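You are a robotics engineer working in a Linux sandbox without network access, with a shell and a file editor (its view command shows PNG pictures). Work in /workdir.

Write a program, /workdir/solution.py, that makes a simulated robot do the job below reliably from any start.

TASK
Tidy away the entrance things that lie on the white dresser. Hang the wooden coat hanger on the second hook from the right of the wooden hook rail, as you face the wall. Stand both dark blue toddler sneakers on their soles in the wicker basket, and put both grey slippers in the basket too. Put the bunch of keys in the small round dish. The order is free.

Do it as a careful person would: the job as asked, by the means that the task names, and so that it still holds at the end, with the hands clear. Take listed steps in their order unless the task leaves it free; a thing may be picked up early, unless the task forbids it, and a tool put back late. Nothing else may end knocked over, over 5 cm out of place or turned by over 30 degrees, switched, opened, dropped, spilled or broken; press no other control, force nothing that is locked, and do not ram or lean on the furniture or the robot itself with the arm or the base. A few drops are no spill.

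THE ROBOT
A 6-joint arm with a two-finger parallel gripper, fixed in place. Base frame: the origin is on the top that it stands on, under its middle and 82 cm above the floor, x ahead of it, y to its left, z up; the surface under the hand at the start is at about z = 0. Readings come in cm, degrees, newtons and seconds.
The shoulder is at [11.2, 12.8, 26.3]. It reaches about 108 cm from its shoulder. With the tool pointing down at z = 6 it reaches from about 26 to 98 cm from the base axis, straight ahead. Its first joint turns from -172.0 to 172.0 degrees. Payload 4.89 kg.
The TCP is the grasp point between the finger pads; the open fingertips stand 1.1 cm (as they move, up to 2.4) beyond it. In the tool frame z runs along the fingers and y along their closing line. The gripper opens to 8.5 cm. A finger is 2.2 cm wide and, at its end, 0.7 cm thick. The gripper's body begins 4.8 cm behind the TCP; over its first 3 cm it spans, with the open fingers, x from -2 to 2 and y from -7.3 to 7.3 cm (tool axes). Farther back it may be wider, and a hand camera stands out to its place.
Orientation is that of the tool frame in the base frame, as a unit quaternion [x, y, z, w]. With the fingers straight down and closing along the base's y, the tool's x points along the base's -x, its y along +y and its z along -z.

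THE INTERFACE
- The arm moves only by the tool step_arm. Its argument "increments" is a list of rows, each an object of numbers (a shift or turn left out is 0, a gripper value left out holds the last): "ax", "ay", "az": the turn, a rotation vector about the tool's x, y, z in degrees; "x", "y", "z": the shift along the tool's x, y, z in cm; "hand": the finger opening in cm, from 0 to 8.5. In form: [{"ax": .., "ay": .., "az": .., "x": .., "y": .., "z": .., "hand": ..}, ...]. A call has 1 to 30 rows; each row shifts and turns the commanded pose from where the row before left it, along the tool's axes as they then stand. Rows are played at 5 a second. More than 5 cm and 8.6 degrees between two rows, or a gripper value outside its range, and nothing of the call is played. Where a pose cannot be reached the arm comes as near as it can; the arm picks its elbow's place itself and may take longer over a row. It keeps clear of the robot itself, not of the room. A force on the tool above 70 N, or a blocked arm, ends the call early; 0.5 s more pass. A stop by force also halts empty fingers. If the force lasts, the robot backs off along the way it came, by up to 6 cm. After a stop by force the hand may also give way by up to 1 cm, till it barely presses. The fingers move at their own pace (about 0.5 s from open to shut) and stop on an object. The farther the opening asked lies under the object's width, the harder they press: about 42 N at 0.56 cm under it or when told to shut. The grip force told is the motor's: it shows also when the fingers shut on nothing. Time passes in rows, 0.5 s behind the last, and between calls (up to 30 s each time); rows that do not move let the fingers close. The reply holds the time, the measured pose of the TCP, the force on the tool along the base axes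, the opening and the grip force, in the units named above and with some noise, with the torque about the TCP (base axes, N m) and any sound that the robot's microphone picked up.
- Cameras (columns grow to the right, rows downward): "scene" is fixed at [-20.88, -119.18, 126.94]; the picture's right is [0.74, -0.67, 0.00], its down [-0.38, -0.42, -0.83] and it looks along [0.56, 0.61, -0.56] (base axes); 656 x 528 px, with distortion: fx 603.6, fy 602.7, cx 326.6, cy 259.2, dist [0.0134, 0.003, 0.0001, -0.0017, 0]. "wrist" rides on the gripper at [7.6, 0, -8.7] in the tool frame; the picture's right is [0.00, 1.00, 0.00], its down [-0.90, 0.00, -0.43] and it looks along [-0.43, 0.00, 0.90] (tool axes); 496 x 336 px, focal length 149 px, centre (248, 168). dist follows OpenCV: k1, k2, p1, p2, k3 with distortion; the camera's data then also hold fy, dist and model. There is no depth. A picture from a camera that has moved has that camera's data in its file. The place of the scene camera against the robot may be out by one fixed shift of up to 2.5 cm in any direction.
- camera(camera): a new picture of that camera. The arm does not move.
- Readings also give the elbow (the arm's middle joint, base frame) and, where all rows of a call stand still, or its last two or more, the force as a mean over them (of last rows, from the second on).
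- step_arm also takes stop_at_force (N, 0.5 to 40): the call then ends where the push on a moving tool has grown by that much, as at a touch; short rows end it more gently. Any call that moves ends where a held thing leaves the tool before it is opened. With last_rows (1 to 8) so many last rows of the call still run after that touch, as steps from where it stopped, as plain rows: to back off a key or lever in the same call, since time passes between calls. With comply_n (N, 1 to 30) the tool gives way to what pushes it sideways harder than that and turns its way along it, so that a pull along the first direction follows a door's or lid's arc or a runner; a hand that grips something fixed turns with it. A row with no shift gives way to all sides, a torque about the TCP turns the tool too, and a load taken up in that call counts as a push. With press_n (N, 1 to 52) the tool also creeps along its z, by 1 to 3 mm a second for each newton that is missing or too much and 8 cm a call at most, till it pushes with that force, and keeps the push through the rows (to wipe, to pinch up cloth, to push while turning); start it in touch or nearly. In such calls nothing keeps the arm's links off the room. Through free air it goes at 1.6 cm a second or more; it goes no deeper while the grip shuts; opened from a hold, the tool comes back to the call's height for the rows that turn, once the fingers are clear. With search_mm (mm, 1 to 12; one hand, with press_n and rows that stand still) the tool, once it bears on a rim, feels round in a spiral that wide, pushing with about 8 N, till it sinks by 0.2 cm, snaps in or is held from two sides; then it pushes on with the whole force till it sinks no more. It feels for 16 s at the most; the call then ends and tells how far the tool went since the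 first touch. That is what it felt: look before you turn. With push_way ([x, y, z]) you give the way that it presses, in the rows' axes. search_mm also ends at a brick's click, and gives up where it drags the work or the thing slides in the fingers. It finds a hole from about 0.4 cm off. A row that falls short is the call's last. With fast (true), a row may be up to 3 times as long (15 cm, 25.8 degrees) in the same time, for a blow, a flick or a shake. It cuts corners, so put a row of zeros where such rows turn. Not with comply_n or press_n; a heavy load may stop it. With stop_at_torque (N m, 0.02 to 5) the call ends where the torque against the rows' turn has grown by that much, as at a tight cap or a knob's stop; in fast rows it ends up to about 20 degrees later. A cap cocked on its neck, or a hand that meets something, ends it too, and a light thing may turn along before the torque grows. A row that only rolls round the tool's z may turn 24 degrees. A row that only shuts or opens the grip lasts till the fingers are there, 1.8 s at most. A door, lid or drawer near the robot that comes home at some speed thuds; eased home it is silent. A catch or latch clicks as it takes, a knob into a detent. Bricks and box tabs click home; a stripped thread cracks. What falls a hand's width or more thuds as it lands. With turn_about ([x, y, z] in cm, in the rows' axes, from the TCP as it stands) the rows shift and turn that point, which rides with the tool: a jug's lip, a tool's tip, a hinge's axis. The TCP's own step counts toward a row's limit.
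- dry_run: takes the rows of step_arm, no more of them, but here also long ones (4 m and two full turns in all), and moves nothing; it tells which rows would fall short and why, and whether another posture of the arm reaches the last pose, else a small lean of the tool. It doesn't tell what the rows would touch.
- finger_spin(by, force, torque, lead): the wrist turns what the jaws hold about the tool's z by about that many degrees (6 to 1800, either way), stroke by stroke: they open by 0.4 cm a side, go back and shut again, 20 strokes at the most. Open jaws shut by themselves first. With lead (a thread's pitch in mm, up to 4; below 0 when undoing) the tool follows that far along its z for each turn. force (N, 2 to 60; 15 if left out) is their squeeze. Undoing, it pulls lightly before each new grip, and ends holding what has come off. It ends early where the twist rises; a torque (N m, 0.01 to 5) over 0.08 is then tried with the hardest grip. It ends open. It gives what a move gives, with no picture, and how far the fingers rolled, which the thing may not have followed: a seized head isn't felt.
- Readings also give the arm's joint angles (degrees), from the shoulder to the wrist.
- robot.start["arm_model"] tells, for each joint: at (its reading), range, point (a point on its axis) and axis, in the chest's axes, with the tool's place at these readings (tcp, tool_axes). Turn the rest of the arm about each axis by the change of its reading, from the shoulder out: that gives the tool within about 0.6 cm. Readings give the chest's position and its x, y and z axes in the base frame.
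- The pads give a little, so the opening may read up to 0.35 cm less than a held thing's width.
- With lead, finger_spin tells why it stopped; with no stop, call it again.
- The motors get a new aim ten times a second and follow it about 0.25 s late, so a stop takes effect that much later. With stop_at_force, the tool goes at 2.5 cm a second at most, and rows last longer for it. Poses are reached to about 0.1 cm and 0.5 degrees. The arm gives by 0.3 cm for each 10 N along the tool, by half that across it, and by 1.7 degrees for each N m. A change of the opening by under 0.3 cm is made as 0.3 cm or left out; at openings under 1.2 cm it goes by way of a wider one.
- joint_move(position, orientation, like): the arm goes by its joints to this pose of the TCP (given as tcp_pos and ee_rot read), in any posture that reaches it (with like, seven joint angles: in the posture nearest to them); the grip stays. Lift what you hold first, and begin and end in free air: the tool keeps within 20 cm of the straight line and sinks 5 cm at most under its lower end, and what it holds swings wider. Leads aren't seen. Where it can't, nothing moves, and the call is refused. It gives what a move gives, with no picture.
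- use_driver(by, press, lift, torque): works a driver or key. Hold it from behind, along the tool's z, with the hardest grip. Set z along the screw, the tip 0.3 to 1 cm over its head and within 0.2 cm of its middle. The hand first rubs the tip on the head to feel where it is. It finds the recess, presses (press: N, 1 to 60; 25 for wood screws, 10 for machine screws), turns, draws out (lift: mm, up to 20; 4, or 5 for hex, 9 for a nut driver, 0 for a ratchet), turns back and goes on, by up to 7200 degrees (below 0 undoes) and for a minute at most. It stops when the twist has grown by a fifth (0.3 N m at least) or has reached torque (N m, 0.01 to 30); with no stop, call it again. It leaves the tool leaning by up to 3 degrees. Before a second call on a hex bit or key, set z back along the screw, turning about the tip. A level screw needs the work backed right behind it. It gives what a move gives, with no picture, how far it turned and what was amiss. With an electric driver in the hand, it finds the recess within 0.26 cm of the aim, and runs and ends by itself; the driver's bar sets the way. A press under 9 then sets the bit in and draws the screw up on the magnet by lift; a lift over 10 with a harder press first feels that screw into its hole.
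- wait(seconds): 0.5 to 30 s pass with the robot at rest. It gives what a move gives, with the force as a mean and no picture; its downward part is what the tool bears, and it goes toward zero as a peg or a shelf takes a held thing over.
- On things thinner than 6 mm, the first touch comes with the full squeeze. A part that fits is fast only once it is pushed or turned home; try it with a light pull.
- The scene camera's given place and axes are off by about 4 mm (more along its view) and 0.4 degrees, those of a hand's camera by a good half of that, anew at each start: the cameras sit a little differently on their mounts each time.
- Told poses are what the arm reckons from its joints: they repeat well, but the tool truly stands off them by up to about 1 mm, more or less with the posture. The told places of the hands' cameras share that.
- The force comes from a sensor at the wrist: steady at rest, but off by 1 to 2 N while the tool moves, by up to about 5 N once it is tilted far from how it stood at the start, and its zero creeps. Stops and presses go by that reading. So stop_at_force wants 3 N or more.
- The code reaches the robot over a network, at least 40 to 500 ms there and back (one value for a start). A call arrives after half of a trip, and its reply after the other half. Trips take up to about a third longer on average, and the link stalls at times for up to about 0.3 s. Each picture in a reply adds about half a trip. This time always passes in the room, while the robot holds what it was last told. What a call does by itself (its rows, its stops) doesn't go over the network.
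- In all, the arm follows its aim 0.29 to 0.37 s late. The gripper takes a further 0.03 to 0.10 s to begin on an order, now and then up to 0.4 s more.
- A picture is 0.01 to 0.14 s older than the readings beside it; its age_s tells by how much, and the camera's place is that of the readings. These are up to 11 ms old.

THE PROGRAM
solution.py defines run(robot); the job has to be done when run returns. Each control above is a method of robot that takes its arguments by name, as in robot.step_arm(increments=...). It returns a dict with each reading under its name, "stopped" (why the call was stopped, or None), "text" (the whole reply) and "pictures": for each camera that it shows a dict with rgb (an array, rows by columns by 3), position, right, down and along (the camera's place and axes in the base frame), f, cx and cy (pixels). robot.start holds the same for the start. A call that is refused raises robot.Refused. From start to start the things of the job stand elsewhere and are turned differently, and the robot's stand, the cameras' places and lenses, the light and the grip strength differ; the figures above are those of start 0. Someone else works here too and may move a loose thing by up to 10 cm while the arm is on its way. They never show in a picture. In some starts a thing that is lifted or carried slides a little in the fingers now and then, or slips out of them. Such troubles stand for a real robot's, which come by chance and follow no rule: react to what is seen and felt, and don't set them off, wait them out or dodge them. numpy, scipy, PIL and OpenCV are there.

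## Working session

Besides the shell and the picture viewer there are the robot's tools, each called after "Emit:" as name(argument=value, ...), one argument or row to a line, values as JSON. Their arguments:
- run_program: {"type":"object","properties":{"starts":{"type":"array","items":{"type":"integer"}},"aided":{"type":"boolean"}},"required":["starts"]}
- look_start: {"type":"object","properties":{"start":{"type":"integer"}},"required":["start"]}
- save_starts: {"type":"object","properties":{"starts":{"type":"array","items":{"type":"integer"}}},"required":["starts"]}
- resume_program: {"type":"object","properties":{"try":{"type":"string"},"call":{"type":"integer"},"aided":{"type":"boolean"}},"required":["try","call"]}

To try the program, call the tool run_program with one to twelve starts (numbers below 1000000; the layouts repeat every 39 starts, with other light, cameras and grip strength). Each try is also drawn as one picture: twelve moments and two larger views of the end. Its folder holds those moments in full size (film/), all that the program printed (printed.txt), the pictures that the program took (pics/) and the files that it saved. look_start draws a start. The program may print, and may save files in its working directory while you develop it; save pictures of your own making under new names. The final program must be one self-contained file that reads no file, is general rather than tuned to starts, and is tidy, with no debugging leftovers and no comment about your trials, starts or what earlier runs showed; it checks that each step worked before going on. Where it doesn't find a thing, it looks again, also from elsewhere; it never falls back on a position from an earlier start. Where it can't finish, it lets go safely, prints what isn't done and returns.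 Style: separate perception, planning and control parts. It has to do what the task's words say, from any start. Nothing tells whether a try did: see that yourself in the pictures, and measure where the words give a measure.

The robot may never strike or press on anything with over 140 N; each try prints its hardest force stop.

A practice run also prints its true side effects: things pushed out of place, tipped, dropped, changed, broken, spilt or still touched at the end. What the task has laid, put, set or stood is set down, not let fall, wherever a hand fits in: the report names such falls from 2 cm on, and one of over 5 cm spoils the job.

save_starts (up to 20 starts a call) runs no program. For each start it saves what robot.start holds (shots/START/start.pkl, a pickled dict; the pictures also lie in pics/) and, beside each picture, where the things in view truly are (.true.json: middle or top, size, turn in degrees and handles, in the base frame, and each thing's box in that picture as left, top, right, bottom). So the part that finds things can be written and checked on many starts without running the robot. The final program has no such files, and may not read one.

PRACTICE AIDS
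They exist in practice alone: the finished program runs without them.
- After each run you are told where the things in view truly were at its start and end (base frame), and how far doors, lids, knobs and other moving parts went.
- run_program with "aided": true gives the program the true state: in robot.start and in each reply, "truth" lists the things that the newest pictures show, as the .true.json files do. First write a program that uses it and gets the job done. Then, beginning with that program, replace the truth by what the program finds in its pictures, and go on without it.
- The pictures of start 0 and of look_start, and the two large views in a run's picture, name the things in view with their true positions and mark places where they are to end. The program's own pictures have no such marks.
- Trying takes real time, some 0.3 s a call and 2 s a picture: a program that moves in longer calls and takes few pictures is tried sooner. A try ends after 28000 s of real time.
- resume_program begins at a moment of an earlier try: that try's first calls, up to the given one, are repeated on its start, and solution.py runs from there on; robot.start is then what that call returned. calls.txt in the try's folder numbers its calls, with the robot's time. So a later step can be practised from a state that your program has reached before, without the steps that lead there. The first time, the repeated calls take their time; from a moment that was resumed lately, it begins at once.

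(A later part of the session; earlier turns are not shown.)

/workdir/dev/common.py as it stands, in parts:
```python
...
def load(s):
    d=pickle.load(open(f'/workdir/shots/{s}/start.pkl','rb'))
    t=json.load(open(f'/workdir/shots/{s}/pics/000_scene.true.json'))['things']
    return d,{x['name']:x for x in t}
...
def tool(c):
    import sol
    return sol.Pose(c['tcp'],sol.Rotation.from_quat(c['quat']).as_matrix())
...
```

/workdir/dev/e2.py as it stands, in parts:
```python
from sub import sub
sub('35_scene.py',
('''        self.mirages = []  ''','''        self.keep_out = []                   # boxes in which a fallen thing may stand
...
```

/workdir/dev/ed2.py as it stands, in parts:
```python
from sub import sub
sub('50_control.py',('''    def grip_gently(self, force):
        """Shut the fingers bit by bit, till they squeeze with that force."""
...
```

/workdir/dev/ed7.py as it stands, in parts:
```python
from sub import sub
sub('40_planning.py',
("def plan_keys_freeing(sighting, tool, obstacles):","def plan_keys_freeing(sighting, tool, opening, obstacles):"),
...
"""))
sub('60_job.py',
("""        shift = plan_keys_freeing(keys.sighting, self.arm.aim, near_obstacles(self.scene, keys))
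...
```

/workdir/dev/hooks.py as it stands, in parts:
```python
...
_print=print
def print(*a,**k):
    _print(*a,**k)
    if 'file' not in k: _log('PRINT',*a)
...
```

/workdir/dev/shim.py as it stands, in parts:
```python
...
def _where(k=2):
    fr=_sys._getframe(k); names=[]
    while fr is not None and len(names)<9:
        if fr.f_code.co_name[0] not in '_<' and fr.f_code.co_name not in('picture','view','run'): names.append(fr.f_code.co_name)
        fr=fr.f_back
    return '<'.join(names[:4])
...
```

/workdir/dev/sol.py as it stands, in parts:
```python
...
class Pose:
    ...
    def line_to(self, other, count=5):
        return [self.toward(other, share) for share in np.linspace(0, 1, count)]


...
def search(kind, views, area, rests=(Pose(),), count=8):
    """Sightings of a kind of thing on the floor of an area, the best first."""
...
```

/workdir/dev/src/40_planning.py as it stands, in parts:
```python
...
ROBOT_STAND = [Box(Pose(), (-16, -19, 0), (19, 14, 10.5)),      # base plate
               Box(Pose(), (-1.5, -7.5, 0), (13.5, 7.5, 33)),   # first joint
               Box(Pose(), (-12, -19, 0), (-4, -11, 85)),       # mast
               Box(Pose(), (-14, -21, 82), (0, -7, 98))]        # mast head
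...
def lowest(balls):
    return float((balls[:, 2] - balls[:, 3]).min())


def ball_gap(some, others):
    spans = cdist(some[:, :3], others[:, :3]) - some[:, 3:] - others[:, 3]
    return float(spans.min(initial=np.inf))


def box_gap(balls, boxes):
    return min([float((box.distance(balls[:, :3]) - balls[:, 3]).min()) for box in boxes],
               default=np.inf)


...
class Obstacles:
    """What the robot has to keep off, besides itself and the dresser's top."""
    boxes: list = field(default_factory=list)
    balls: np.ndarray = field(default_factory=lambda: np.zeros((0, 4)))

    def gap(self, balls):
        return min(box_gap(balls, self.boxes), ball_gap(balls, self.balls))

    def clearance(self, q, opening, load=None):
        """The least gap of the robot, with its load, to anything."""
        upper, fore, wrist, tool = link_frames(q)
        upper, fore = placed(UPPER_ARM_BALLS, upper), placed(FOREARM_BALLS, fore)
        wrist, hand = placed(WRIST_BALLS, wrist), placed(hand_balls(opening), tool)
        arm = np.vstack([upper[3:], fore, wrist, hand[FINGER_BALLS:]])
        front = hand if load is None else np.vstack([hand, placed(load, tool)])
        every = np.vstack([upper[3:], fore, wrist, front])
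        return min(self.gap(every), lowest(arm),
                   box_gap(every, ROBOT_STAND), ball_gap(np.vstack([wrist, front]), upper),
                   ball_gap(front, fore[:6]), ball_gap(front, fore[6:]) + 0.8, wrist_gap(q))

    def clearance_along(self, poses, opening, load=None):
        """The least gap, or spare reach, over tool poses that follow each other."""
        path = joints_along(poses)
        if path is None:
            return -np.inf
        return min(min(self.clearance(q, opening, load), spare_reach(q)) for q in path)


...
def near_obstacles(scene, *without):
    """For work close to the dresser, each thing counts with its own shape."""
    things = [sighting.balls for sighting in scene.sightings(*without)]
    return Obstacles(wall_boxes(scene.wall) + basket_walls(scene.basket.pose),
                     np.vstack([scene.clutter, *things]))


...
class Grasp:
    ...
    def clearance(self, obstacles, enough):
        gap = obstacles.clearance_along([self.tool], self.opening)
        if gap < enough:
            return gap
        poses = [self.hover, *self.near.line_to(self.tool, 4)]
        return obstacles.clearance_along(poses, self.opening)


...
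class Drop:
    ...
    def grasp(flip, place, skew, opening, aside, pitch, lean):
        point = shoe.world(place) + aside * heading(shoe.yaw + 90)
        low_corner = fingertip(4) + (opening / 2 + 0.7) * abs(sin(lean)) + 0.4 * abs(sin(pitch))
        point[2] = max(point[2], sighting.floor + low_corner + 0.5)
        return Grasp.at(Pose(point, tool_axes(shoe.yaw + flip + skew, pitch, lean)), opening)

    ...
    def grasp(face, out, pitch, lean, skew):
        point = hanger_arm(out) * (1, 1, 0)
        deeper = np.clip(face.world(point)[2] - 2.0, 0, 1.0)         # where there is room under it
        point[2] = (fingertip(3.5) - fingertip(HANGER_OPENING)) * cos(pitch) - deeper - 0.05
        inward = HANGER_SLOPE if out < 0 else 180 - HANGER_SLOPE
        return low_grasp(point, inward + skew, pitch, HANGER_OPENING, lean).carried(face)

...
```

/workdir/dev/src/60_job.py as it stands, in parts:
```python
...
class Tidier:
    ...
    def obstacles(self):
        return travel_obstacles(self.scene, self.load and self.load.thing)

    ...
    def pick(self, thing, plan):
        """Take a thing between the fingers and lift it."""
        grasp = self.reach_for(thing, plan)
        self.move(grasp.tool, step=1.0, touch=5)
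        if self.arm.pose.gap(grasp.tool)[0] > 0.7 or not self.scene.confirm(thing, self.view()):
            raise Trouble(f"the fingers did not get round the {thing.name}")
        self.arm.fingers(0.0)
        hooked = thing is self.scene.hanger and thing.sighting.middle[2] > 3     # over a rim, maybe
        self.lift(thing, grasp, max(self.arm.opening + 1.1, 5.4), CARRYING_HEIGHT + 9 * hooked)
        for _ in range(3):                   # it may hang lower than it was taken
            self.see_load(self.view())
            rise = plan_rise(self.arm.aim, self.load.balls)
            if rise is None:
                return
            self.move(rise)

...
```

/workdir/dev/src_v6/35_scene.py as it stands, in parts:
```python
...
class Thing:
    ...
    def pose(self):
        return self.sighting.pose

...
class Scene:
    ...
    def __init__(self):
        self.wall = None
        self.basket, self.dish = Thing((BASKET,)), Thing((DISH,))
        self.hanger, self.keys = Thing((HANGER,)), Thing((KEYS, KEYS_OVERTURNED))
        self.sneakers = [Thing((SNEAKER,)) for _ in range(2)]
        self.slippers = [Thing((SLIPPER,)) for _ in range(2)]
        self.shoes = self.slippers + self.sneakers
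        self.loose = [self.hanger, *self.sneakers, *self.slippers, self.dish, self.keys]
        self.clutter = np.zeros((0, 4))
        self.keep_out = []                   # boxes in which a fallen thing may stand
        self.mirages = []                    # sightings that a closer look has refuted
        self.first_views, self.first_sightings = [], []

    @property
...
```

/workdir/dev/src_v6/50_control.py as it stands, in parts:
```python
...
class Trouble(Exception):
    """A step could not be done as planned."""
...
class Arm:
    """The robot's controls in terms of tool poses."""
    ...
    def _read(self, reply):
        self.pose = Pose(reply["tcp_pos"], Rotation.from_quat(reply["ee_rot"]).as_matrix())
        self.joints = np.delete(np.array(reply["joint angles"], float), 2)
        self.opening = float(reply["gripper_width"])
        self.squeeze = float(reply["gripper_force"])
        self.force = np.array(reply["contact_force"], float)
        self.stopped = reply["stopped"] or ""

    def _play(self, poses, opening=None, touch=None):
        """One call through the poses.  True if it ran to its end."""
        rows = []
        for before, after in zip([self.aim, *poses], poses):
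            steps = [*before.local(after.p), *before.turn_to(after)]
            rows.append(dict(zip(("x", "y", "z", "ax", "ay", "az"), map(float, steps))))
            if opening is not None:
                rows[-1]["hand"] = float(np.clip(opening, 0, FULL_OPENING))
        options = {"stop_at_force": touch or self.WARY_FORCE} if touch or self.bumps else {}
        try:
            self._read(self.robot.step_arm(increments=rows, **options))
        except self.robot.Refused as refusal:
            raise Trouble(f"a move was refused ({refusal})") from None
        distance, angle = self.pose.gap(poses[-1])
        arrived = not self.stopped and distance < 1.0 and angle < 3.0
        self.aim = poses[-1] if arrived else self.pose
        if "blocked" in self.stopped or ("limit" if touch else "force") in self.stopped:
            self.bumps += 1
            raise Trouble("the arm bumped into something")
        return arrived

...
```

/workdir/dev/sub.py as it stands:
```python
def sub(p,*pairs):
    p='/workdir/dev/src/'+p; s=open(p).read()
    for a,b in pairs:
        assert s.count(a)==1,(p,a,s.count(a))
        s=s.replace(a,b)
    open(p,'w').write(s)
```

```bash
cd /workdir/dev; cat > ed8.py <<'EOF'
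from sub import sub
sub('50_control.py',
("""        self.stopped = reply["stopped"] or ""
""","""        self.stopped = reply["stopped"] or ""
        self.fell_short = "out of reach" in reply["text"]
"""),
("""        self.aim = poses[-1] if arrived else self.pose
""","""        self.aim = poses[-1] if arrived and not self.fell_short else self.pose
"""))
sub('40_planning.py',
("""    balls: np.ndarray = field(default_factory=lambda: np.zeros((0, 4)))
""","""    balls: np.ndarray = field(default_factory=lambda: np.zeros((0, 4)))
    failed_grasps: list = field(default_factory=list)
"""),
("""        return min(self.gap(every), lowest(arm),
                   box_gap(every, ROBOT_STAND), ball_gap(np.vstack([wrist, front]), upper),
""","""        return min(self.gap(every), lowest(arm),
                   box_gap(every, ROBOT_STAND), ball_gap(np.vstack([wrist, front]), upper) - 1.8,
"""),
("""                     np.vstack([scene.clutter, *things]))
""","""                     np.vstack([scene.clutter, *things]), scene.failed_grasps)
"""),
("""        gap = obstacles.clearance_along([self.tool], self.opening)
        if gap < enough:
            return gap
        poses = [self.hover, *self.near.line_to(self.tool, 4)]
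        return obstacles.clearance_along(poses, self.opening)
""","""        \"\"\"The least gap on the way in.  Where a grasp has failed, it counts as tight.\"\"\"
        gap = obstacles.clearance_along([self.tool], self.opening)
        if any(np.less(self.tool.gap(tool), (1.5, 7)).all() for tool in obstacles.failed_grasps):
            gap = min(gap, 0.3)
        if gap < enough:
            return gap
        poses = [self.hover, *self.near.line_to(self.tool, 4)]
        return min(gap, obstacles.clearance_along(poses, self.opening))
"""))
sub('35_scene.py',
("""        self.first_views, self.first_sightings = [], []
""","""        self.failed_grasps = []              # tool poses that the fingers did not get to
        self.first_views, self.first_sightings = [], []
"""))
sub('60_job.py',
("""            raise Trouble(f"the fingers did not get round the {thing.name}")
""","""            self.scene.failed_grasps.append(grasp.tool)
            raise Trouble(f"the fingers did not get round the {thing.name}")
"""))
EOF
python ed8.py
cat >> hooks.py <<'EOF'
_OFF=open('off.txt','w'); _playx=Arm._play
def _playy(s,poses,opening=None,touch=None):
    r=_playx(s,poses,opening,touch)
    if not s.stopped: _print(_N[0],'%.2f %.2f %.1f'%(*s.pose.gap(poses[-1]),np.linalg.norm(s.force)),_where(),file=_OFF,flush=True)
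    return r
Arm._play=_playy
EOF
sh build.sh debug; python -c "
import pickle; d=pickle.load(open('/workdir/shots/0/start.pkl','rb')); print(d.keys()); print(d['text'][:600])"
```

```text
dict_keys(['stopped', 'text', 'clock', 'tcp_pos', 'ee_rot', 'contact_force', 'torque', 'gripper_width', 'gripper_force', 'joint angles', 'elbow', 'chest position', 'chest axes', 'pictures', 'arm_model'])
clock: 0.0
tcp_pos: [38.79, 1.01, 73.8]
ee_rot: [0.0, 1.0, 0.0, 0.0]
contact_force: [0.0, 0.0, 0.0]
torque: [0.0, 0.0, 0.0]
gripper_width: 8.52
gripper_force: 0.1
joint angles: [-22.3, -7.8, 0.0, 48.8, 41.0, 90.0, -22.4]
elbow: [0.88, 2.8, 68.41]
chest position: [-0.01, -0.01, 26.31]
chest axes: [[1.0, 0.0004, 0.0], [-0.0004, 1.0, 0.0], [0.0, 0.0, 1.0]]
```

```bash
cd /workdir/runs; grep  "plan_shoe_grasp\|plan_keys_pinch\|plan_keys_drop" 0[23]*/log.txt | python -c "
import sys,re,collections
C=collections.defaultdict(int)
for l in sys.stdin:
    m=re.search(r'q \[(.*?)\]',l)
    if m:
        q=list(map(int,m.group(1).split())); s=int(l.split('/')[0].split('start')[1])%39
        if q[2]>=148: C[s]=max(C[s],q[2])
print(dict(C))"
```

```text
{11: 153, 14: 153, 17: 156, 18: 151, 19: 151, 20: 156, 5: 149, 6: 148, 8: 153, 21: 150, 23: 152, 25: 155, 29: 160, 30: 154, 32: 156, 34: 152, 37: 153, 2: 155, 7: 158}
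```

Emit:
run_program(
  starts=[224,2,7,17,20,25,32,30],
  aided=true,
)

```text
start 224: the program ran to its end; ended at 403 s after 179 calls; force stops 0; side effects: none; picture: runs/040_start224/film.png
truly, at the start (base frame, cm): wooden hanger middle [98.1, -26.5, 0.7], turned -45.0 degrees; fourth hook rail hook top [83.7, 0.3, 66.8], turned -45.0 degrees; right toddler sneaker middle [38.9, -14.2, 3.6], turned 134.0 degrees; basket top [68.6, -4.9, 0.8], turned -45.0 degrees; left toddler sneaker middle [26.3, -20.4, 3.6], turned -107.0 degrees; left kids slipper middle [52.7, -24.4, 2.3], turned -122.0 degrees; right kids slipper middle [62.8, -38.2, 2.2], turned -30.0 degrees; bunch of keys middle [79.7, -66.5, 0.3], turned 113.0 degrees; key dish top [69.0, -57.6, 0.8], turned -117.0 degrees
truly, at the end (base frame, cm): wooden hanger middle [84.6, 1.1, 55.3], turned -47.0 degrees; fourth hook rail hook top [83.7, 0.3, 66.8], turned -45.0 degrees; right toddler sneaker middle [66.4, -2.1, 4.4], turned -136.0 degrees; basket top [68.6, -5.0, 0.8], turned -45.0 degrees; left toddler sneaker middle [71.8, -7.8, 4.4], turned -136.0 degrees; left kids slipper middle [77.6, -12.7, 3.1], turned -136.0 degrees; right kids slipper middle [60.2, 2.5, 3.0], turned 52.0 degrees; bunch of keys middle [68.8, -57.4, 1.4], turned 106.0 degrees; key dish top [68.9, -57.3, 0.8], turned -118.0 degrees; hat basket middle [68.6, -5.0, 6.5], turned -45.0 degrees; folding umbrella middle [36.3, 5.4, 2.6], turned 45.0 degrees; wallet middle [60.5, 20.9, 0.9], turned -35.0 degrees
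truly, parts that move: key cabinet door turns from 0 (shut) to 105 (open) degrees: 0 at the start, 0 to 0 on the way, 0 at the end; top right hall dresser drawer slides from 0 (shut) to 633 (open) mm: 0 at the start, 0 to 0 on the way, 0 at the end; middle right hall dresser drawer slides from 0 (shut) to 633 (open) mm: 0 at the start, 0 to 0 on the way, 0 at the end
Everything is tidied away.

start 2: the program ran to its end; ended at 891 s after 385 calls; force stops 0; side effects: none; picture: runs/040_start2/film.png
truly, at the start (base frame, cm): wooden hanger middle [21.9, -50.6, 0.7], turned 180.0 degrees; fourth hook rail hook top [51.0, -59.4, 66.8], turned 180.0 degrees; right toddler sneaker middle [88.1, -5.3, 3.6], turned -29.0 degrees; basket top [58.0, -45.0, 0.8], turned 180.0 degrees; left toddler sneaker middle [70.9, -3.4, 3.6], turned 33.0 degrees; left kids slipper middle [52.5, -5.8, 2.3], turned 82.0 degrees; right kids slipper middle [31.0, -16.4, 2.2], turned -169.0 degrees; bunch of keys middle [24.9, -27.1, 0.3], turned 44.0 degrees; key dish top [37.5, -4.3, 0.8], turned -171.0 degrees; key cabinet door middle [4.9, -56.7, 56.0], turned to 0.0 degrees (shut 0.0, open 105.0)
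truly, at the end (base frame, cm): wooden hanger middle [50.9, -60.4, 55.3], turned -180.0 degrees; fourth hook rail hook top [51.0, -59.4, 66.8], turned 180.0 degrees; right toddler sneaker middle [76.1, -31.2, 3.6], turned -26.0 degrees; left toddler sneaker middle [62.4, -44.6, 4.4], turned 86.0 degrees; left kids slipper middle [69.9, -44.9, 3.1], turned 89.0 degrees; right kids slipper middle [47.0, -44.3, 3.0], turned -91.0 degrees; bunch of keys middle [24.4, -27.7, 0.3], turned 46.0 degrees; key dish top [37.5, -4.3, 0.8], turned -171.0 degrees; right kids sneaker middle [8.0, -28.0, 3.5], turned -96.0 degrees; top right hall dresser drawer middle [31.1, -17.7, -17.1], slid to 0.0 (shut 0.0, open 63.3); left kids sneaker middle [-0.6, -28.0, 3.5], turned -88.0 degrees; trinket dish middle [37.5, -4.3, 1.2], turned -171.0 degrees; hat basket middle [58.0, -45.0, 6.5], turned 180.0 degrees
truly, parts that move: key cabinet door turns from 0 (shut) to 105 (open) degrees: 0 at the start, 0 to 0 on the way, 0 at the end; key cabinet lock turns from 0 (shut) to 90 (open) degrees: 0 at the start, 0 to 0 on the way, 0 at the end; top right hall dresser drawer slides from 0 (shut) to 633 (open) mm: 0 at the start, 0 to 0 on the way, 0 at the end; middle right hall dresser drawer slides from 0 (shut) to 633 (open) mm: 0 at the start, 0 to 0 on the way, 0 at the end
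Trouble: the sneaker slipped out of the fingers.
Trouble: no sign of the sneaker.
Trouble: the keys slipped out of the fingers.
Trouble: no sign of the dish.
Trouble: no sign of the dish.
Trouble: no sign of the sneaker.
Trouble: no sign of the dish.
Trouble: no sign of the dish.
Trouble: no sign of the dish.
Trouble: no sign of the sneaker.
Trouble: no sign of the dish.
Trouble: no sign of the dish.
Trouble: no sign of the dish.
Trouble: no sign of the sneaker.
Trouble: no sign of the dish.
Trouble: no sign of the dish.
Trouble: no sign of the dish.
Not done: sneaker, keys.

start 7: the program ran to its end; ended at 441 s after 202 calls; force stops 0; side effects: right toddler sneaker was let fall 2 cm into its place; picture: runs/040_start7/film.png
truly, at the start (base frame, cm): wooden hanger middle [98.1, 50.6, 0.7], turned 0.0 degrees; fourth hook rail hook top [69.0, 59.4, 66.8], turned 0.0 degrees; right toddler sneaker middle [28.7, 3.5, 3.6], turned -49.0 degrees; basket top [62.0, 45.0, 0.8], turned 0.0 degrees; left toddler sneaker middle [59.4, -1.8, 3.6], turned -11.0 degrees; left kids slipper middle [49.1, 24.5, 2.3], turned -19.0 degrees; right kids slipper middle [65.9, 9.1, 2.2], turned -10.0 degrees; bunch of keys middle [94.7, 27.6, 0.3], turned -62.0 degrees; key dish top [103.4, -3.6, 0.8], turned 9.0 degrees
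truly, at the end (base frame, cm): wooden hanger middle [69.1, 60.4, 55.3], turned 0.0 degrees; fourth hook rail hook top [69.0, 59.4, 66.8], turned 0.0 degrees; right toddler sneaker middle [58.9, 44.0, 4.4], turned -85.0 degrees; basket top [61.7, 44.9, 0.8], turned 0.0 degrees; left toddler sneaker middle [65.5, 44.8, 4.4], turned -87.0 degrees; left kids slipper middle [50.0, 45.3, 3.1], turned -93.0 degrees; right kids slipper middle [73.1, 45.4, 3.0], turned -91.0 degrees; bunch of keys middle [103.4, -3.5, 1.5], turned -80.0 degrees; key dish top [103.4, -3.6, 0.8], turned 9.0 degrees; hat basket middle [61.7, 44.9, 6.5], turned 0.0 degrees; folding umbrella middle [31.8, 29.5, 2.6], turned 90.0 degrees; wallet middle [38.0, 57.5, 0.9], turned 10.0 degrees
truly, parts that move: key cabinet door turns from 0 (shut) to 105 (open) degrees: 0 at the start, 0 to 0 on the way, 0 at the end; top right hall dresser drawer slides from 0 (shut) to 633 (open) mm: 0 at the start, 0 to 0 on the way, 0 at the end; top left hall dresser drawer slides from 0 (shut) to 633 (open) mm: 0 at the start, 0 to 0 on the way, 0 at the end; middle right hall dresser drawer slides from 0 (shut) to 633 (open) mm: 0 at the start, 0 to 0 on the way, 0 at the end
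Trouble: the hanger slipped out of the fingers.
Everything is tidied away.

start 17: the program ran to its end; ended at 395 s after 181 calls; force stops 0; side effects: none; picture: runs/040_start17/film.png
truly, at the start (base frame, cm): wooden hanger middle [97.5, 52.6, 0.7], turned 6.0 degrees; fourth hook rail hook top [64.0, 59.4, 66.8], turned 0.0 degrees; right toddler sneaker middle [37.0, 2.3, 3.6], turned 69.0 degrees; basket top [57.0, 45.0, 0.8], turned 0.0 degrees; left toddler sneaker middle [54.9, 4.5, 3.6], turned 87.0 degrees; left kids slipper middle [77.5, 24.7, 2.3], turned 16.0 degrees; right kids slipper middle [74.3, 3.3, 2.2], turned 101.0 degrees; bunch of keys middle [111.0, 9.8, 0.3], turned -50.0 degrees; key dish top [100.3, -5.4, 0.8], turned 87.0 degrees
truly, at the end (base frame, cm): wooden hanger middle [64.1, 60.4, 55.3], turned -8.0 degrees; fourth hook rail hook top [64.0, 59.4, 66.8], turned 0.0 degrees; right toddler sneaker middle [60.4, 44.5, 4.4], turned 93.0 degrees; basket top [57.0, 45.0, 0.8], turned 0.0 degrees; left toddler sneaker middle [53.3, 45.3, 4.4], turned 86.0 degrees; left kids slipper middle [45.8, 44.9, 3.1], turned 89.0 degrees; right kids slipper middle [67.5, 46.1, 3.0], turned 90.0 degrees; bunch of keys middle [100.3, -5.3, 1.4], turned -60.0 degrees; key dish top [100.3, -5.4, 0.8], turned 87.0 degrees; hat basket middle [57.0, 45.0, 6.5], turned 0.0 degrees; folding umbrella middle [26.8, 29.5, 2.6], turned 90.0 degrees; wallet middle [33.0, 57.5, 0.9], turned 10.0 degrees
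truly, parts that move: key cabinet door turns from 0 (shut) to 105 (open) degrees: 0 at the start, 0 to 0 on the way, 0 at the end; top right hall dresser drawer slides from 0 (shut) to 633 (open) mm: 0 at the start, 0 to 0 on the way, 0 at the end; middle right hall dresser drawer slides from 0 (shut) to 633 (open) mm: 0 at the start, 0 to 0 on the way, 0 at the end
Everything is tidied away.

start 20: the program ran to its end; ended at 371 s after 178 calls; force stops 0; side effects: none; picture: runs/040_start20/film.png
truly, at the start (base frame, cm): wooden hanger middle [105.2, -33.5, 0.7], turned -45.0 degrees; fourth hook rail hook top [90.8, -6.8, 66.8], turned -45.0 degrees; right toddler sneaker middle [26.2, -19.8, 3.6], turned 77.0 degrees; basket top [75.7, -12.0, 0.8], turned -45.0 degrees; left toddler sneaker middle [37.1, -31.4, 3.6], turned -171.0 degrees; left kids slipper middle [54.2, -33.8, 2.3], turned 37.0 degrees; right kids slipper middle [73.1, -41.5, 2.2], turned 73.0 degrees; bunch of keys middle [92.4, -45.8, 0.3], turned -18.0 degrees; key dish top [68.8, -63.0, 0.8], turned -157.0 degrees
truly, at the end (base frame, cm): wooden hanger middle [91.5, -6.1, 55.3], turned -41.0 degrees; fourth hook rail hook top [90.8, -6.8, 66.8], turned -45.0 degrees; right toddler sneaker middle [72.3, -8.7, 4.4], turned 45.0 degrees; basket top [75.0, -11.5, 0.8], turned -46.0 degrees; left toddler sneaker middle [77.8, -13.7, 4.4], turned -137.0 degrees; left kids slipper middle [66.9, -3.7, 3.1], turned 47.0 degrees; right kids slipper middle [82.4, -19.7, 3.0], turned 46.0 degrees; bunch of keys middle [68.8, -62.9, 1.4], turned -18.0 degrees; key dish top [68.8, -63.0, 0.8], turned -157.0 degrees; hat basket middle [75.0, -11.5, 6.5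], turned -46.0 degrees; folding umbrella middle [43.3, -1.6, 2.6], turned 45.0 degrees; wallet middle [67.5, 13.8, 0.9], turned -35.0 degrees
truly, parts that move: key cabinet door turns from 0 (shut) to 105 (open) degrees: 0 at the start, 0 to 0 on the way, 0 at the end; top right hall dresser drawer slides from 0 (shut) to 633 (open) mm: 0 at the start, 0 to 0 on the way, 0 at the end; middle right hall dresser drawer slides from 0 (shut) to 633 (open) mm: 0 at the start, 0 to 0 on the way, 0 at the end
Everything is tidied away.

start 25: the program ran to its end; ended at 396 s after 180 calls; force stops 0; side effects: none; picture: runs/040_start25/film.png
truly, at the start (base frame, cm): wooden hanger middle [105.2, -33.5, 0.7], turned -45.0 degrees; fourth hook rail hook top [90.8, -6.8, 66.8], turned -45.0 degrees; right toddler sneaker middle [27.5, -19.5, 3.6], turned 144.0 degrees; basket top [75.7, -12.0, 0.8], turned -45.0 degrees; left toddler sneaker middle [53.0, -27.8, 3.6], turned -139.0 degrees; left kids slipper middle [50.1, -48.0, 2.3], turned 165.0 degrees; right kids slipper middle [68.5, -49.3, 2.2], turned 132.0 degrees; bunch of keys middle [90.0, -52.9, 0.3], turned 8.0 degrees; key dish top [74.1, -79.0, 0.8], turned 139.0 degrees
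truly, at the end (base frame, cm): wooden hanger middle [91.5, -6.1, 55.3], turned -44.0 degrees; fourth hook rail hook top [90.8, -6.8, 66.8], turned -45.0 degrees; right toddler sneaker middle [72.5, -8.9, 4.4], turned -136.0 degrees; basket top [75.0, -11.5, 0.8], turned -46.0 degrees; left toddler sneaker middle [77.2, -14.3, 4.4], turned -136.0 degrees; left kids slipper middle [67.2, -3.2, 3.1], turned -138.0 degrees; right kids slipper middle [82.6, -20.0, 3.0], turned 48.0 degrees; bunch of keys middle [74.3, -79.3, 1.4], turned -118.0 degrees; key dish top [73.8, -79.1, 0.8], turned 139.0 degrees; hat basket middle [75.0, -11.5, 6.5], turned -46.0 degrees; folding umbrella middle [43.3, -1.6, 2.6], turned 45.0 degrees; wallet middle [67.5, 13.8, 0.9], turned -35.0 degrees; lint roller middle [55.0, 18.3, 2.6], turned 45.0 degrees
truly, parts that move: top right hall dresser drawer slides from 0 (shut) to 633 (open) mm: 0 at the start, 0 to 0 on the way, 0 at the end; middle right hall dresser drawer slides from 0 (shut) to 633 (open) mm: 0 at the start, 0 to 0 on the way, 0 at the end; key cabinet door turns from 0 (shut) to 105 (open) degrees: 0 at the start, 0 to 0 on the way, 0 at the end
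Everything is tidied away.

start 32: the program ran to its end; ended at 479 s after 215 calls; force stops 0; side effects: none; picture: runs/040_start32/film.png
truly, at the start (base frame, cm): wooden hanger middle [91.0, -19.4, 0.7], turned -45.0 degrees; fourth hook rail hook top [76.6, 7.4, 66.8], turned -45.0 degrees; right toddler sneaker middle [35.9, 1.7, 3.6], turned 130.0 degrees; basket top [61.5, 2.1, 0.8], turned -45.0 degrees; left toddler sneaker middle [25.1, -20.2, 3.6], turned -77.0 degrees; left kids slipper middle [37.4, -35.3, 2.3], turned 111.0 degrees; right kids slipper middle [55.1, -24.7, 2.2], turned 12.0 degrees; bunch of keys middle [60.8, -56.0, 0.3], turned 30.0 degrees; key dish top [76.5, -67.6, 0.8], turned 21.0 degrees
truly, at the end (base frame, cm): wooden hanger middle [77.4, 8.0, 55.3], turned -39.0 degrees; fourth hook rail hook top [76.6, 7.4, 66.8], turned -45.0 degrees; right toddler sneaker middle [57.5, 4.7, 4.4], turned 41.0 degrees; basket top [61.5, 2.1, 0.8], turned -45.0 degrees; left toddler sneaker middle [63.1, -1.3, 4.4], turned 49.0 degrees; left kids slipper middle [53.2, 10.2, 3.1], turned 44.0 degrees; right kids slipper middle [69.5, -5.4, 3.0], turned 53.0 degrees; bunch of keys middle [76.9, -68.1, 1.4], turned -131.0 degrees; key dish top [76.4, -67.7, 0.8], turned 20.0 degrees; hat basket middle [61.5, 2.1, 6.5], turned -45.0 degrees; folding umbrella middle [29.2, 12.5, 2.6], turned 45.0 degrees; wallet middle [53.4, 28.0, 0.9], turned -35.0 degrees
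truly, parts that move: key cabinet door turns from 0 (shut) to 105 (open) degrees: 0 at the start, 0 to 0 on the way, 0 at the end; top right hall dresser drawer slides from 0 (shut) to 633 (open) mm: 0 at the start, 0 to 0 on the way, 0 at the end
Trouble: the sneaker slipped out of the fingers.
Trouble: the sneaker slipped out of the fingers.
Trouble: no way to take the sneaker.
Trouble: no way to take the sneaker.
Everything is tidied away.

start 30: the program ran to its end; ended at 405 s after 175 calls; force stops 0; side effects: none; picture: runs/040_start30/film.png
truly, at the start (base frame, cm): wooden hanger middle [93.1, 50.6, 0.7], turned 0.0 degrees; fourth hook rail hook top [64.0, 59.4, 66.8], turned 0.0 degrees; right toddler sneaker middle [38.2, 9.1, 3.6], turned 48.0 degrees; basket top [57.0, 45.0, 0.8], turned 0.0 degrees; left toddler sneaker middle [47.6, 25.7, 3.6], turned 176.0 degrees; left kids slipper middle [61.7, 13.2, 2.3], turned -174.0 degrees; right kids slipper middle [77.2, 17.6, 2.2], turned -75.0 degrees; bunch of keys middle [91.6, 18.2, 0.3], turned -76.0 degrees; key dish top [110.1, 10.1, 0.8], turned 168.0 degrees
truly, at the end (base frame, cm): wooden hanger middle [64.1, 60.4, 55.2], turned -7.0 degrees; fourth hook rail hook top [64.0, 59.4, 66.8], turned 0.0 degrees; right toddler sneaker middle [52.6, 44.6, 4.4], turned 91.0 degrees; basket top [57.0, 45.0, 0.8], turned 0.0 degrees; left toddler sneaker middle [61.4, 46.7, 4.4], turned 88.0 degrees; left kids slipper middle [68.0, 44.6, 3.1], turned -89.0 degrees; right kids slipper middle [45.1, 44.2, 3.0], turned -86.0 degrees; bunch of keys middle [110.8, 10.3, 1.4], turned -65.0 degrees; key dish top [110.1, 10.1, 0.8], turned 168.0 degrees; hat basket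 middle [57.0, 45.0, 6.5], turned 0.0 degrees; folding umbrella middle [26.8, 29.5, 2.6], turned 90.0 degrees; wallet middle [33.0, 57.5, 0.9], turned 10.0 degrees
truly, parts that move: key cabinet door turns from 0 (shut) to 105 (open) degrees: 0 at the start, 0 to 0 on the way, 0 at the end; top right hall dresser drawer slides from 0 (shut) to 633 (open) mm: 0 at the start, 0 to 0 on the way, 0 at the end
Everything is tidied away.
```

```bash
cd /workdir/runs; grep -n "PRINT\|STOP" 040_start2/log.txt | cut -c1-200 | head -24; awk '/sneaker slipped/{f=1} f{print; n++} n>34{exit}' 040_start2/log.txt | cut -c1-240
```

```text
23:[34] STOP stopped in row 14: the force on the tool changed by as much as was asked; the commanded po straight<move<set_down<stow_shoe [ 47.9 -43.1   5.2] [ 0.1 -0.3  0. ] [ -52   41    0   95  123 
43:[54] STOP stopped in row 15: the force on the tool changed by as much as was asked; the commanded po straight<move<set_down<stow_shoe [ 68.6 -46.3   4.8] [0.6 0.3 0.9] [-51  51   0  84 146  74  36]
63:[75] STOP stopped in row 14: the force on the tool changed by as much as was asked; the commanded po straight<move<set_down<stow_shoe [ 62.  -46.2   5.4] [ 0.   0.  -0.3] [-50  48   0  82 130  90  
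82:[95] STOP stopped in row 13: the held thing left the tool; the commanded pose is now the measured on along<travel<stow_shoe<work_on [ 68.  -34.7  20.4] [0.8 0.2 0.4] [ -40   35    0   80  115   90 
83:[95] PRINT Trouble: the sneaker slipped out of the fingers.
138:[128] PRINT Trouble: no sign of the sneaker.
152:[154] STOP stopped in row 10: the force on the tool changed by as much as was asked; the commanded po straight<move<thread_hanger<hang_hanger [ 56.8 -54.4  55.1] [ 1.6 -1.2  2.8] [ -45   23    0  
162:[171] STOP stopped in row 6: the force on the tool changed by as much as was asked; the commanded pos straight<pinch_flat<pick_keys<put_keys_in_dish [ 25.1 -27.8   1.1] [-0.3 -0.1  2.1] [-79  26  
164:[177] STOP stopped in row 4: the held thing left the tool; the commanded pose is now the measured one straight<move<withdraw<lift [ 25.1 -27.7   3.9] [ 0.4  0.5 -0.4] [-79  19   0 151 170  90 151]
165:[177] PRINT Trouble: the keys slipped out of the fingers.
269:[197] PRINT Trouble: no sign of the dish.
344:[211] PRINT Trouble: no sign of the dish.
444:[227] PRINT Trouble: no sign of the sneaker.
513:[240] PRINT Trouble: no sign of the dish.
588:[254] PRINT Trouble: no sign of the dish.
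663:[268] PRINT Trouble: no sign of the dish.
763:[284] PRINT Trouble: no sign of the sneaker.
832:[297] PRINT Trouble: no sign of the dish.
907:[311] PRINT Trouble: no sign of the dish.
982:[325] PRINT Trouble: no sign of the dish.
1082:[341] PRINT Trouble: no sign of the sneaker.
1151:[354] PRINT Trouble: no sign of the dish.
1226:[368] PRINT Trouble: no sign of the dish.
1301:[382] PRINT Trouble: no sign of the dish.
[95] PRINT Trouble: the sneaker slipped out of the fingers.
[98] refine basket 0.61 seen 0.8 at [ 58.3 -44.9   0. ] yaw -179 tilt 0 | err [ 0.3  0.1 -0. ] 1 ttilt None (0.0s) follow_basket<look_into_basket<check_shoe<inspect
[98] refine slipper 0.60 seen 1.0 at [ 46.6 -43.9   2.1] yaw -86 tilt 19 | err [0.3 0.4 1.1] 5 ttilt 0 (0.0s) best_sighting<follow<check_shoe<inspect
[98] search slipper 0.58 seen 1.0 at [ 46.6 -44.4   0. ] yaw -91 tilt 0 | err [-0.4 -0.1 -0.8] 0 ttilt 0 (0.6s) best_sighting<follow<check_shoe<inspect
[98] search slipper 0.61 seen 1.0 at [ 70.1 -45.1   0.8] yaw 87 tilt 0 | err [ 0.2 -0.2 -0.1] -2 ttilt 0; 0.56@47,-44 (0.6s) best_sighting<follow<check_shoe<inspect
[98] refine slipper 0.60 seen 1.0 at [ 46.7 -43.9   2. ] yaw -87 tilt 16 | err [0.3 0.3 1.1] 4 ttilt 0 (0.0s) follow<check_shoe<inspect<work_on
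[98] refine slipper 0.61 seen 1.0 at [ 70.1 -45.1   0.8] yaw 87 tilt 0 | err [ 0.2 -0.2 -0.1] -2 ttilt 0 (0.0s) best_sighting<follow<check_shoe<inspect
[98] search slipper 0.58 seen 1.0 at [ 70.4 -45.    0. ] yaw 87 tilt 0 | err [ 0.5 -0.1 -0.9] -2 ttilt 0 (0.6s) best_sighting<follow<check_shoe<inspect
[98] search slipper 0.61 seen 1.0 at [ 70.1 -45.1   0.8] yaw 87 tilt 0 | err [ 0.2 -0.2 -0.1] -2 ttilt 0; 0.56@47,-44 (0.6s) best_sighting<follow<check_shoe<inspect
[98] refine slipper 0.64 seen 1.0 at [ 70.3 -45.1   0.8] yaw 87 tilt 4 | err [ 0.2 -0.2 -0.1] -2 ttilt 0 (0.0s) follow<check_shoe<inspect<work_on
[98] refine sneaker 0.45 seen 1.0 at [ 62.4 -44.1   0.8] yaw 88 tilt 0 | err [ 0.   0.5 -0. ] 2 ttilt 0 (0.0s) best_sighting<follow<check_shoe<inspect
[98] search sneaker 0.46 seen 1.0 at [ 62.5 -44.4   0. ] yaw 86 tilt 0 | err [ 0.1  0.2 -0.8] 0 ttilt 0 (0.4s) best_sighting<follow<check_shoe<inspect
[98] search sneaker 0.45 seen 1.0 at [ 62.4 -44.1   0.8] yaw 88 tilt 0 | err [-0.   0.5 -0. ] 2 ttilt 0 (0.4s) best_sighting<follow<check_shoe<inspect
[98] refine sneaker 0.46 seen 1.0 at [ 62.5 -44.3   0.7] yaw 88 tilt 4 | err [-0.1  0.4 -0.1] 2 ttilt 0 (0.0s) follow<check_shoe<inspect<work_on
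[100] refine sneaker 0.01 seen 1.0 at [ 66.2 -35.4  -0. ] yaw -19 tilt 0 | err [ 3.8  9.2 -0.8] -105 ttilt 0 (0.0s) best_sighting<follow<find<check_shoe
[100] search sneaker 0.46 seen 0.7 at [ 61.7 -44.9   0. ] yaw 80 tilt 0 | err [-0.7 -0.3 -0.8] -6 ttilt 0 (0.6s) best_sighting<follow<find<check_shoe
[100] search sneaker 0.44 seen 0.7 at [ 61.1 -44.7   0.8] yaw 66 tilt 0 | err [-1.3 -0.1 -0. ] -20 ttilt 0 (0.5s) best_sighting<follow<find<check_shoe
[102] refine sneaker 0.04 seen 1.0 at [ 71.4 -34.3   0. ] yaw -8 tilt 0 | err [-4.7 -3.1 -0. ] 18 ttilt 0 (0.1s) best_sighting<follow<find<check_shoe
[102] search sneaker 0.40 seen 1.0 at [ 76.4 -31.6   0. ] yaw -20 tilt 0 | err [ 0.3 -0.4  0. ] 6 ttilt 0; 0.39@62,-45 (1.1s) best_sighting<follow<find<check_shoe
[102] search sneaker 0.37 seen 1.0 at [ 61.1 -44.7   0.8] yaw 65 tilt 0 | err [-1.3 -0.1 -0. ] -21 ttilt 0 (1.0s) best_sighting<follow<find<check_shoe
[104] refine sneaker 0.11 seen 1.0 at [ 69.  -30.6   0. ] yaw -15 tilt 0 | err [-7.1  0.6 -0. ] 11 ttilt 0 (0.1s) best_sighting<follow<find<check_shoe
[104] search sneaker 0.41 seen 1.0 at [ 62.1 -45.5   0. ] yaw 79 tilt 0 | err [-0.3 -0.9 -0.8] -7 ttilt 0; 0.40@76,-32 (1.5s) best_sighting<follow<find<check_shoe
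[104] search sneaker 0.38 seen 1.0 at [ 61.2 -45.    0.8] yaw 69 tilt 0 | err [-1.2 -0.4 -0. ] -17 ttilt 0 (2.1s) best_sighting<follow<find<check_shoe
[116] refine basket 0.48 seen 0.6 at [ 58.1 -45.1   0. ] yaw -180 tilt 0 | err [ 0.1 -0.1 -0. ] 0 ttilt None (0.1s) follow_basket<take_stock<survey<find
[116] refine basket 0.39 seen 0.6 at [ 58.4 -45.3   0. ] yaw -177 tilt 0 | err [ 0.4 -0.3 -0. ] 3 ttilt None (0.0s) find_moved_basket<follow_basket<take_stock<survey
[116] refine basket 0.31 seen 0.6 at [ 67.8 -45.    0. ] yaw -180 tilt 0 | err [ 9.8  0.  -0. ] 0 ttilt None (0.0s) find_moved_basket<follow_basket<take_stock<survey
[116] refine basket 0.41 seen 0.6 at [ 58.3 -45.    0. ] yaw -178 tilt 0 | err [ 0.3  0.  -0. ] 2 ttilt None (0.0s) find_moved_basket<follow_basket<take_stock<survey
[116] refine basket 0.32 seen 0.6 at [ 59.2 -46.4   0. ] yaw -170 tilt 0 | err [ 1.2 -1.4 -0. ] 10 ttilt None (0.0s) find_moved_basket<follow_basket<take_stock<survey
[116] refine basket 0.47 seen 0.6 at [ 58.2 -45.    0. ] yaw -179 tilt 0 | err [ 0.2 -0.   0. ] 1 ttilt None (0.0s) find_moved_basket<follow_basket<take_stock<survey
[116] refine basket 0.47 seen 0.6 at [ 58.2 -45.    0. ] yaw -179 tilt 0 | err [ 0.2 -0.  -0. ] 1 ttilt None (0.0s) find_moved_basket<follow_basket<take_stock<survey
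[116] refine basket 0.48 seen 0.6 at [ 58.1 -45.1   0. ] yaw -180 tilt 0 | err [ 0.1 -0.1 -0. ] 0 ttilt None (0.1s) find_moved_basket<follow_basket<take_stock<survey
[116] refine basket 0.31 seen 0.6 at [ 67.7 -45.1   0. ] yaw 180 tilt 0 | err [ 9.7 -0.1  0. ] -0 ttilt None (0.1s) find_moved_basket<follow_basket<take_stock<survey
[116] refine basket 0.48 seen 0.6 at [ 58.1 -45.1   0. ] yaw -180 tilt 0 | err [ 0.1 -0.1 -0. ] 0 ttilt None (0.1s) find_moved_basket<follow_basket<take_stock<survey
[116] refine basket 0.35 seen 0.6 at [ 58.8 -45.7   0. ] yaw -173 tilt 0 | err [ 0.8 -0.7 -0. ] 7 ttilt None (0.1s) find_moved_basket<follow_basket<take_stock<survey
[116] refine basket 0.48 seen 0.6 at [ 58.1 -45.1   0. ] yaw -180 tilt 0 | err [ 0.1 -0.1 -0. ] 0 ttilt None (0.1s) find_moved_basket<follow_basket<take_stock<survey
```

```bash
cd /workdir/runs; grep " dish" 040_start2/log.txt | cut -c1-240 | head -30
```

```text
[20] search dish 0.51 seen 1.0 at [37.4 -4.1  0. ] yaw -176 tilt 0 | err [-0.1  0.2 -0. ] 0 ttilt None; 0.33@59,5; 0.32@47,5; 0.32@28,-9 (0.6s) best_sighting<take_stock<survey<tidy
[163] refine dish 0.56 seen 1.0 at [37.7 -4.5  0. ] yaw -176 tilt 0 | err [ 0.2 -0.2 -0. ] 0 ttilt None (0.0s) best_sighting<follow<find<put_keys_in_dish
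[163] search dish 0.56 seen 1.0 at [37.7 -4.5  0. ] yaw -10 tilt 0 | err [ 0.2 -0.2 -0. ] 0 ttilt None; 0.33@43,5; 0.32@32,4; 0.29@48,-7 (0.1s) best_sighting<follow<find<put_keys_in_dish
[180] refine dish 0.56 seen 0.4 at [37.5 -3.3  0. ] yaw -173 tilt 0 | err [-0.  1. -0.] 0 ttilt None (0.0s) best_sighting<follow<check_keys<inspect
[180] search dish 0.56 seen 0.4 at [37.4 -3.3  0. ] yaw -9 tilt 0 | err [-0.1  1.  -0. ] 0 ttilt None; 0.37@22,-23; 0.30@36,-20 (0.1s) best_sighting<follow<check_keys<inspect
[181] refine dish 0.56 seen 0.4 at [37.4 -3.3  0. ] yaw -174 tilt 0 | err [-0.1  1.  -0. ] 0 ttilt None (0.0s) best_sighting<follow<check_keys<inspect
[181] search dish 0.56 seen 0.4 at [37.4 -3.3  0. ] yaw -9 tilt 0 | err [-0.1  1.  -0. ] 0 ttilt None; 0.37@22,-23; 0.29@36,-20 (0.1s) best_sighting<follow<check_keys<inspect
[183] refine dish 0.57 seen 0.4 at [37.4 -3.3  0. ] yaw -173 tilt 0 | err [-0.1  1.  -0. ] 0 ttilt None (0.0s) best_sighting<follow<find<put_keys_in_dish
[183] search dish 0.31 seen 0.9 at [ 33.7 -26.5   0. ] yaw 7 tilt 0 | err [ -3.8 -22.2  -0. ] 0 ttilt None (0.1s) best_sighting<follow<find<put_keys_in_dish
[184] refine dish 0.61 seen 0.4 at [37.4 -3.3  0. ] yaw -173 tilt 0 | err [-0.1  1.  -0. ] 0 ttilt None (0.0s) best_sighting<follow<find<put_keys_in_dish
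[184] search dish 0.33 seen 0.8 at [ 32.3 -25.2   0. ] yaw -10 tilt 0 | err [ -5.2 -20.9  -0. ] 0 ttilt None (0.2s) best_sighting<follow<find<put_keys_in_dish
[185] refine dish 0.63 seen 0.4 at [37.4 -3.3  0. ] yaw -173 tilt 0 | err [-0.1  1.  -0. ] 0 ttilt None (0.0s) best_sighting<follow<find<put_keys_in_dish
[185] search dish 0.34 seen 0.8 at [ 32.3 -25.2   0. ] yaw 5 tilt 0 | err [ -5.2 -20.9  -0. ] 0 ttilt None (0.2s) best_sighting<follow<find<put_keys_in_dish
[191] search dish 0.35 seen 0.8 at [ 32.4 -25.2   0. ] yaw -176 tilt 0 | err [ -5.1 -20.9  -0. ] 0 ttilt None; 0.35@20,-35 (0.5s) best_sighting<take_stock<survey<find
[197] search dish 0.36 seen 0.8 at [ 28.7 -34.5   0. ] yaw -168 tilt 0 | err [ -8.8 -30.2  -0. ] 0 ttilt None; 0.34@36,-20; 0.32@17,-40 (0.5s) best_sighting<take_stock<survey<find
[197] PRINT Trouble: no sign of the dish.
[205] search dish 0.35 seen 0.9 at [ 27.1 -34.8   0. ] yaw -173 tilt 0 | err [-10.4 -30.5  -0. ] 0 ttilt None; 0.35@32,-25 (0.7s) best_sighting<take_stock<survey<find
[211] search dish 0.36 seen 0.8 at [ 28.8 -34.4   0. ] yaw 179 tilt 0 | err [ -8.7 -30.1  -0. ] 0 ttilt None; 0.35@32,-25; 0.35@20,-35 (0.6s) best_sighting<take_stock<survey<find
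[211] PRINT Trouble: no sign of the dish.
[221] search dish 0.35 seen 0.8 at [ 32.4 -25.3   0. ] yaw -176 tilt 0 | err [ -5.1 -21.   -0. ] 0 ttilt None; 0.34@27,-35; 0.33@20,-36 (0.7s) best_sighting<take_stock<survey<find
[227] search dish 0.35 seen 0.9 at [ 27.3 -34.7   0. ] yaw 174 tilt 0 | err [-10.2 -30.4  -0. ] 0 ttilt None; 0.34@34,-26; 0.34@36,-20; 0.33@20,-35 (0.7s) best_sighting<take_stock<survey<find
[234] search dish 0.36 seen 0.9 at [ 27.2 -34.7   0. ] yaw 174 tilt 0 | err [-10.3 -30.4  -0. ] 0 ttilt None; 0.35@32,-25; 0.32@17,-39 (0.7s) best_sighting<take_stock<survey<find
[240] search dish 0.36 seen 0.9 at [ 27.3 -34.7   0. ] yaw 174 tilt 0 | err [-10.2 -30.4  -0. ] 0 ttilt None; 0.35@32,-25 (0.6s) best_sighting<take_stock<survey<find
[240] PRINT Trouble: no sign of the dish.
[248] search dish 0.35 seen 0.8 at [ 32.4 -25.3   0. ] yaw -176 tilt 0 | err [ -5.1 -21.   -0. ] 0 ttilt None; 0.35@27,-35 (0.8s) best_sighting<take_stock<survey<find
[254] search dish 0.35 seen 0.8 at [ 32.4 -25.3   0. ] yaw -176 tilt 0 | err [ -5.1 -21.   -0. ] 0 ttilt None; 0.35@27,-35; 0.31@20,-35 (0.6s) best_sighting<take_stock<survey<find
[254] PRINT Trouble: no sign of the dish.
[262] search dish 0.35 seen 0.8 at [ 32.3 -25.2   0. ] yaw -175 tilt 0 | err [ -5.2 -20.9  -0. ] 0 ttilt None; 0.34@28,-35; 0.33@20,-35 (0.7s) best_sighting<take_stock<survey<find
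[268] search dish 0.36 seen 0.8 at [ 21.7 -34.9   0. ] yaw 178 tilt 0 | err [-15.8 -30.6  -0. ] 0 ttilt None; 0.35@32,-25 (0.7s) best_sighting<take_stock<survey<find
[268] PRINT Trouble: no sign of the dish.
```

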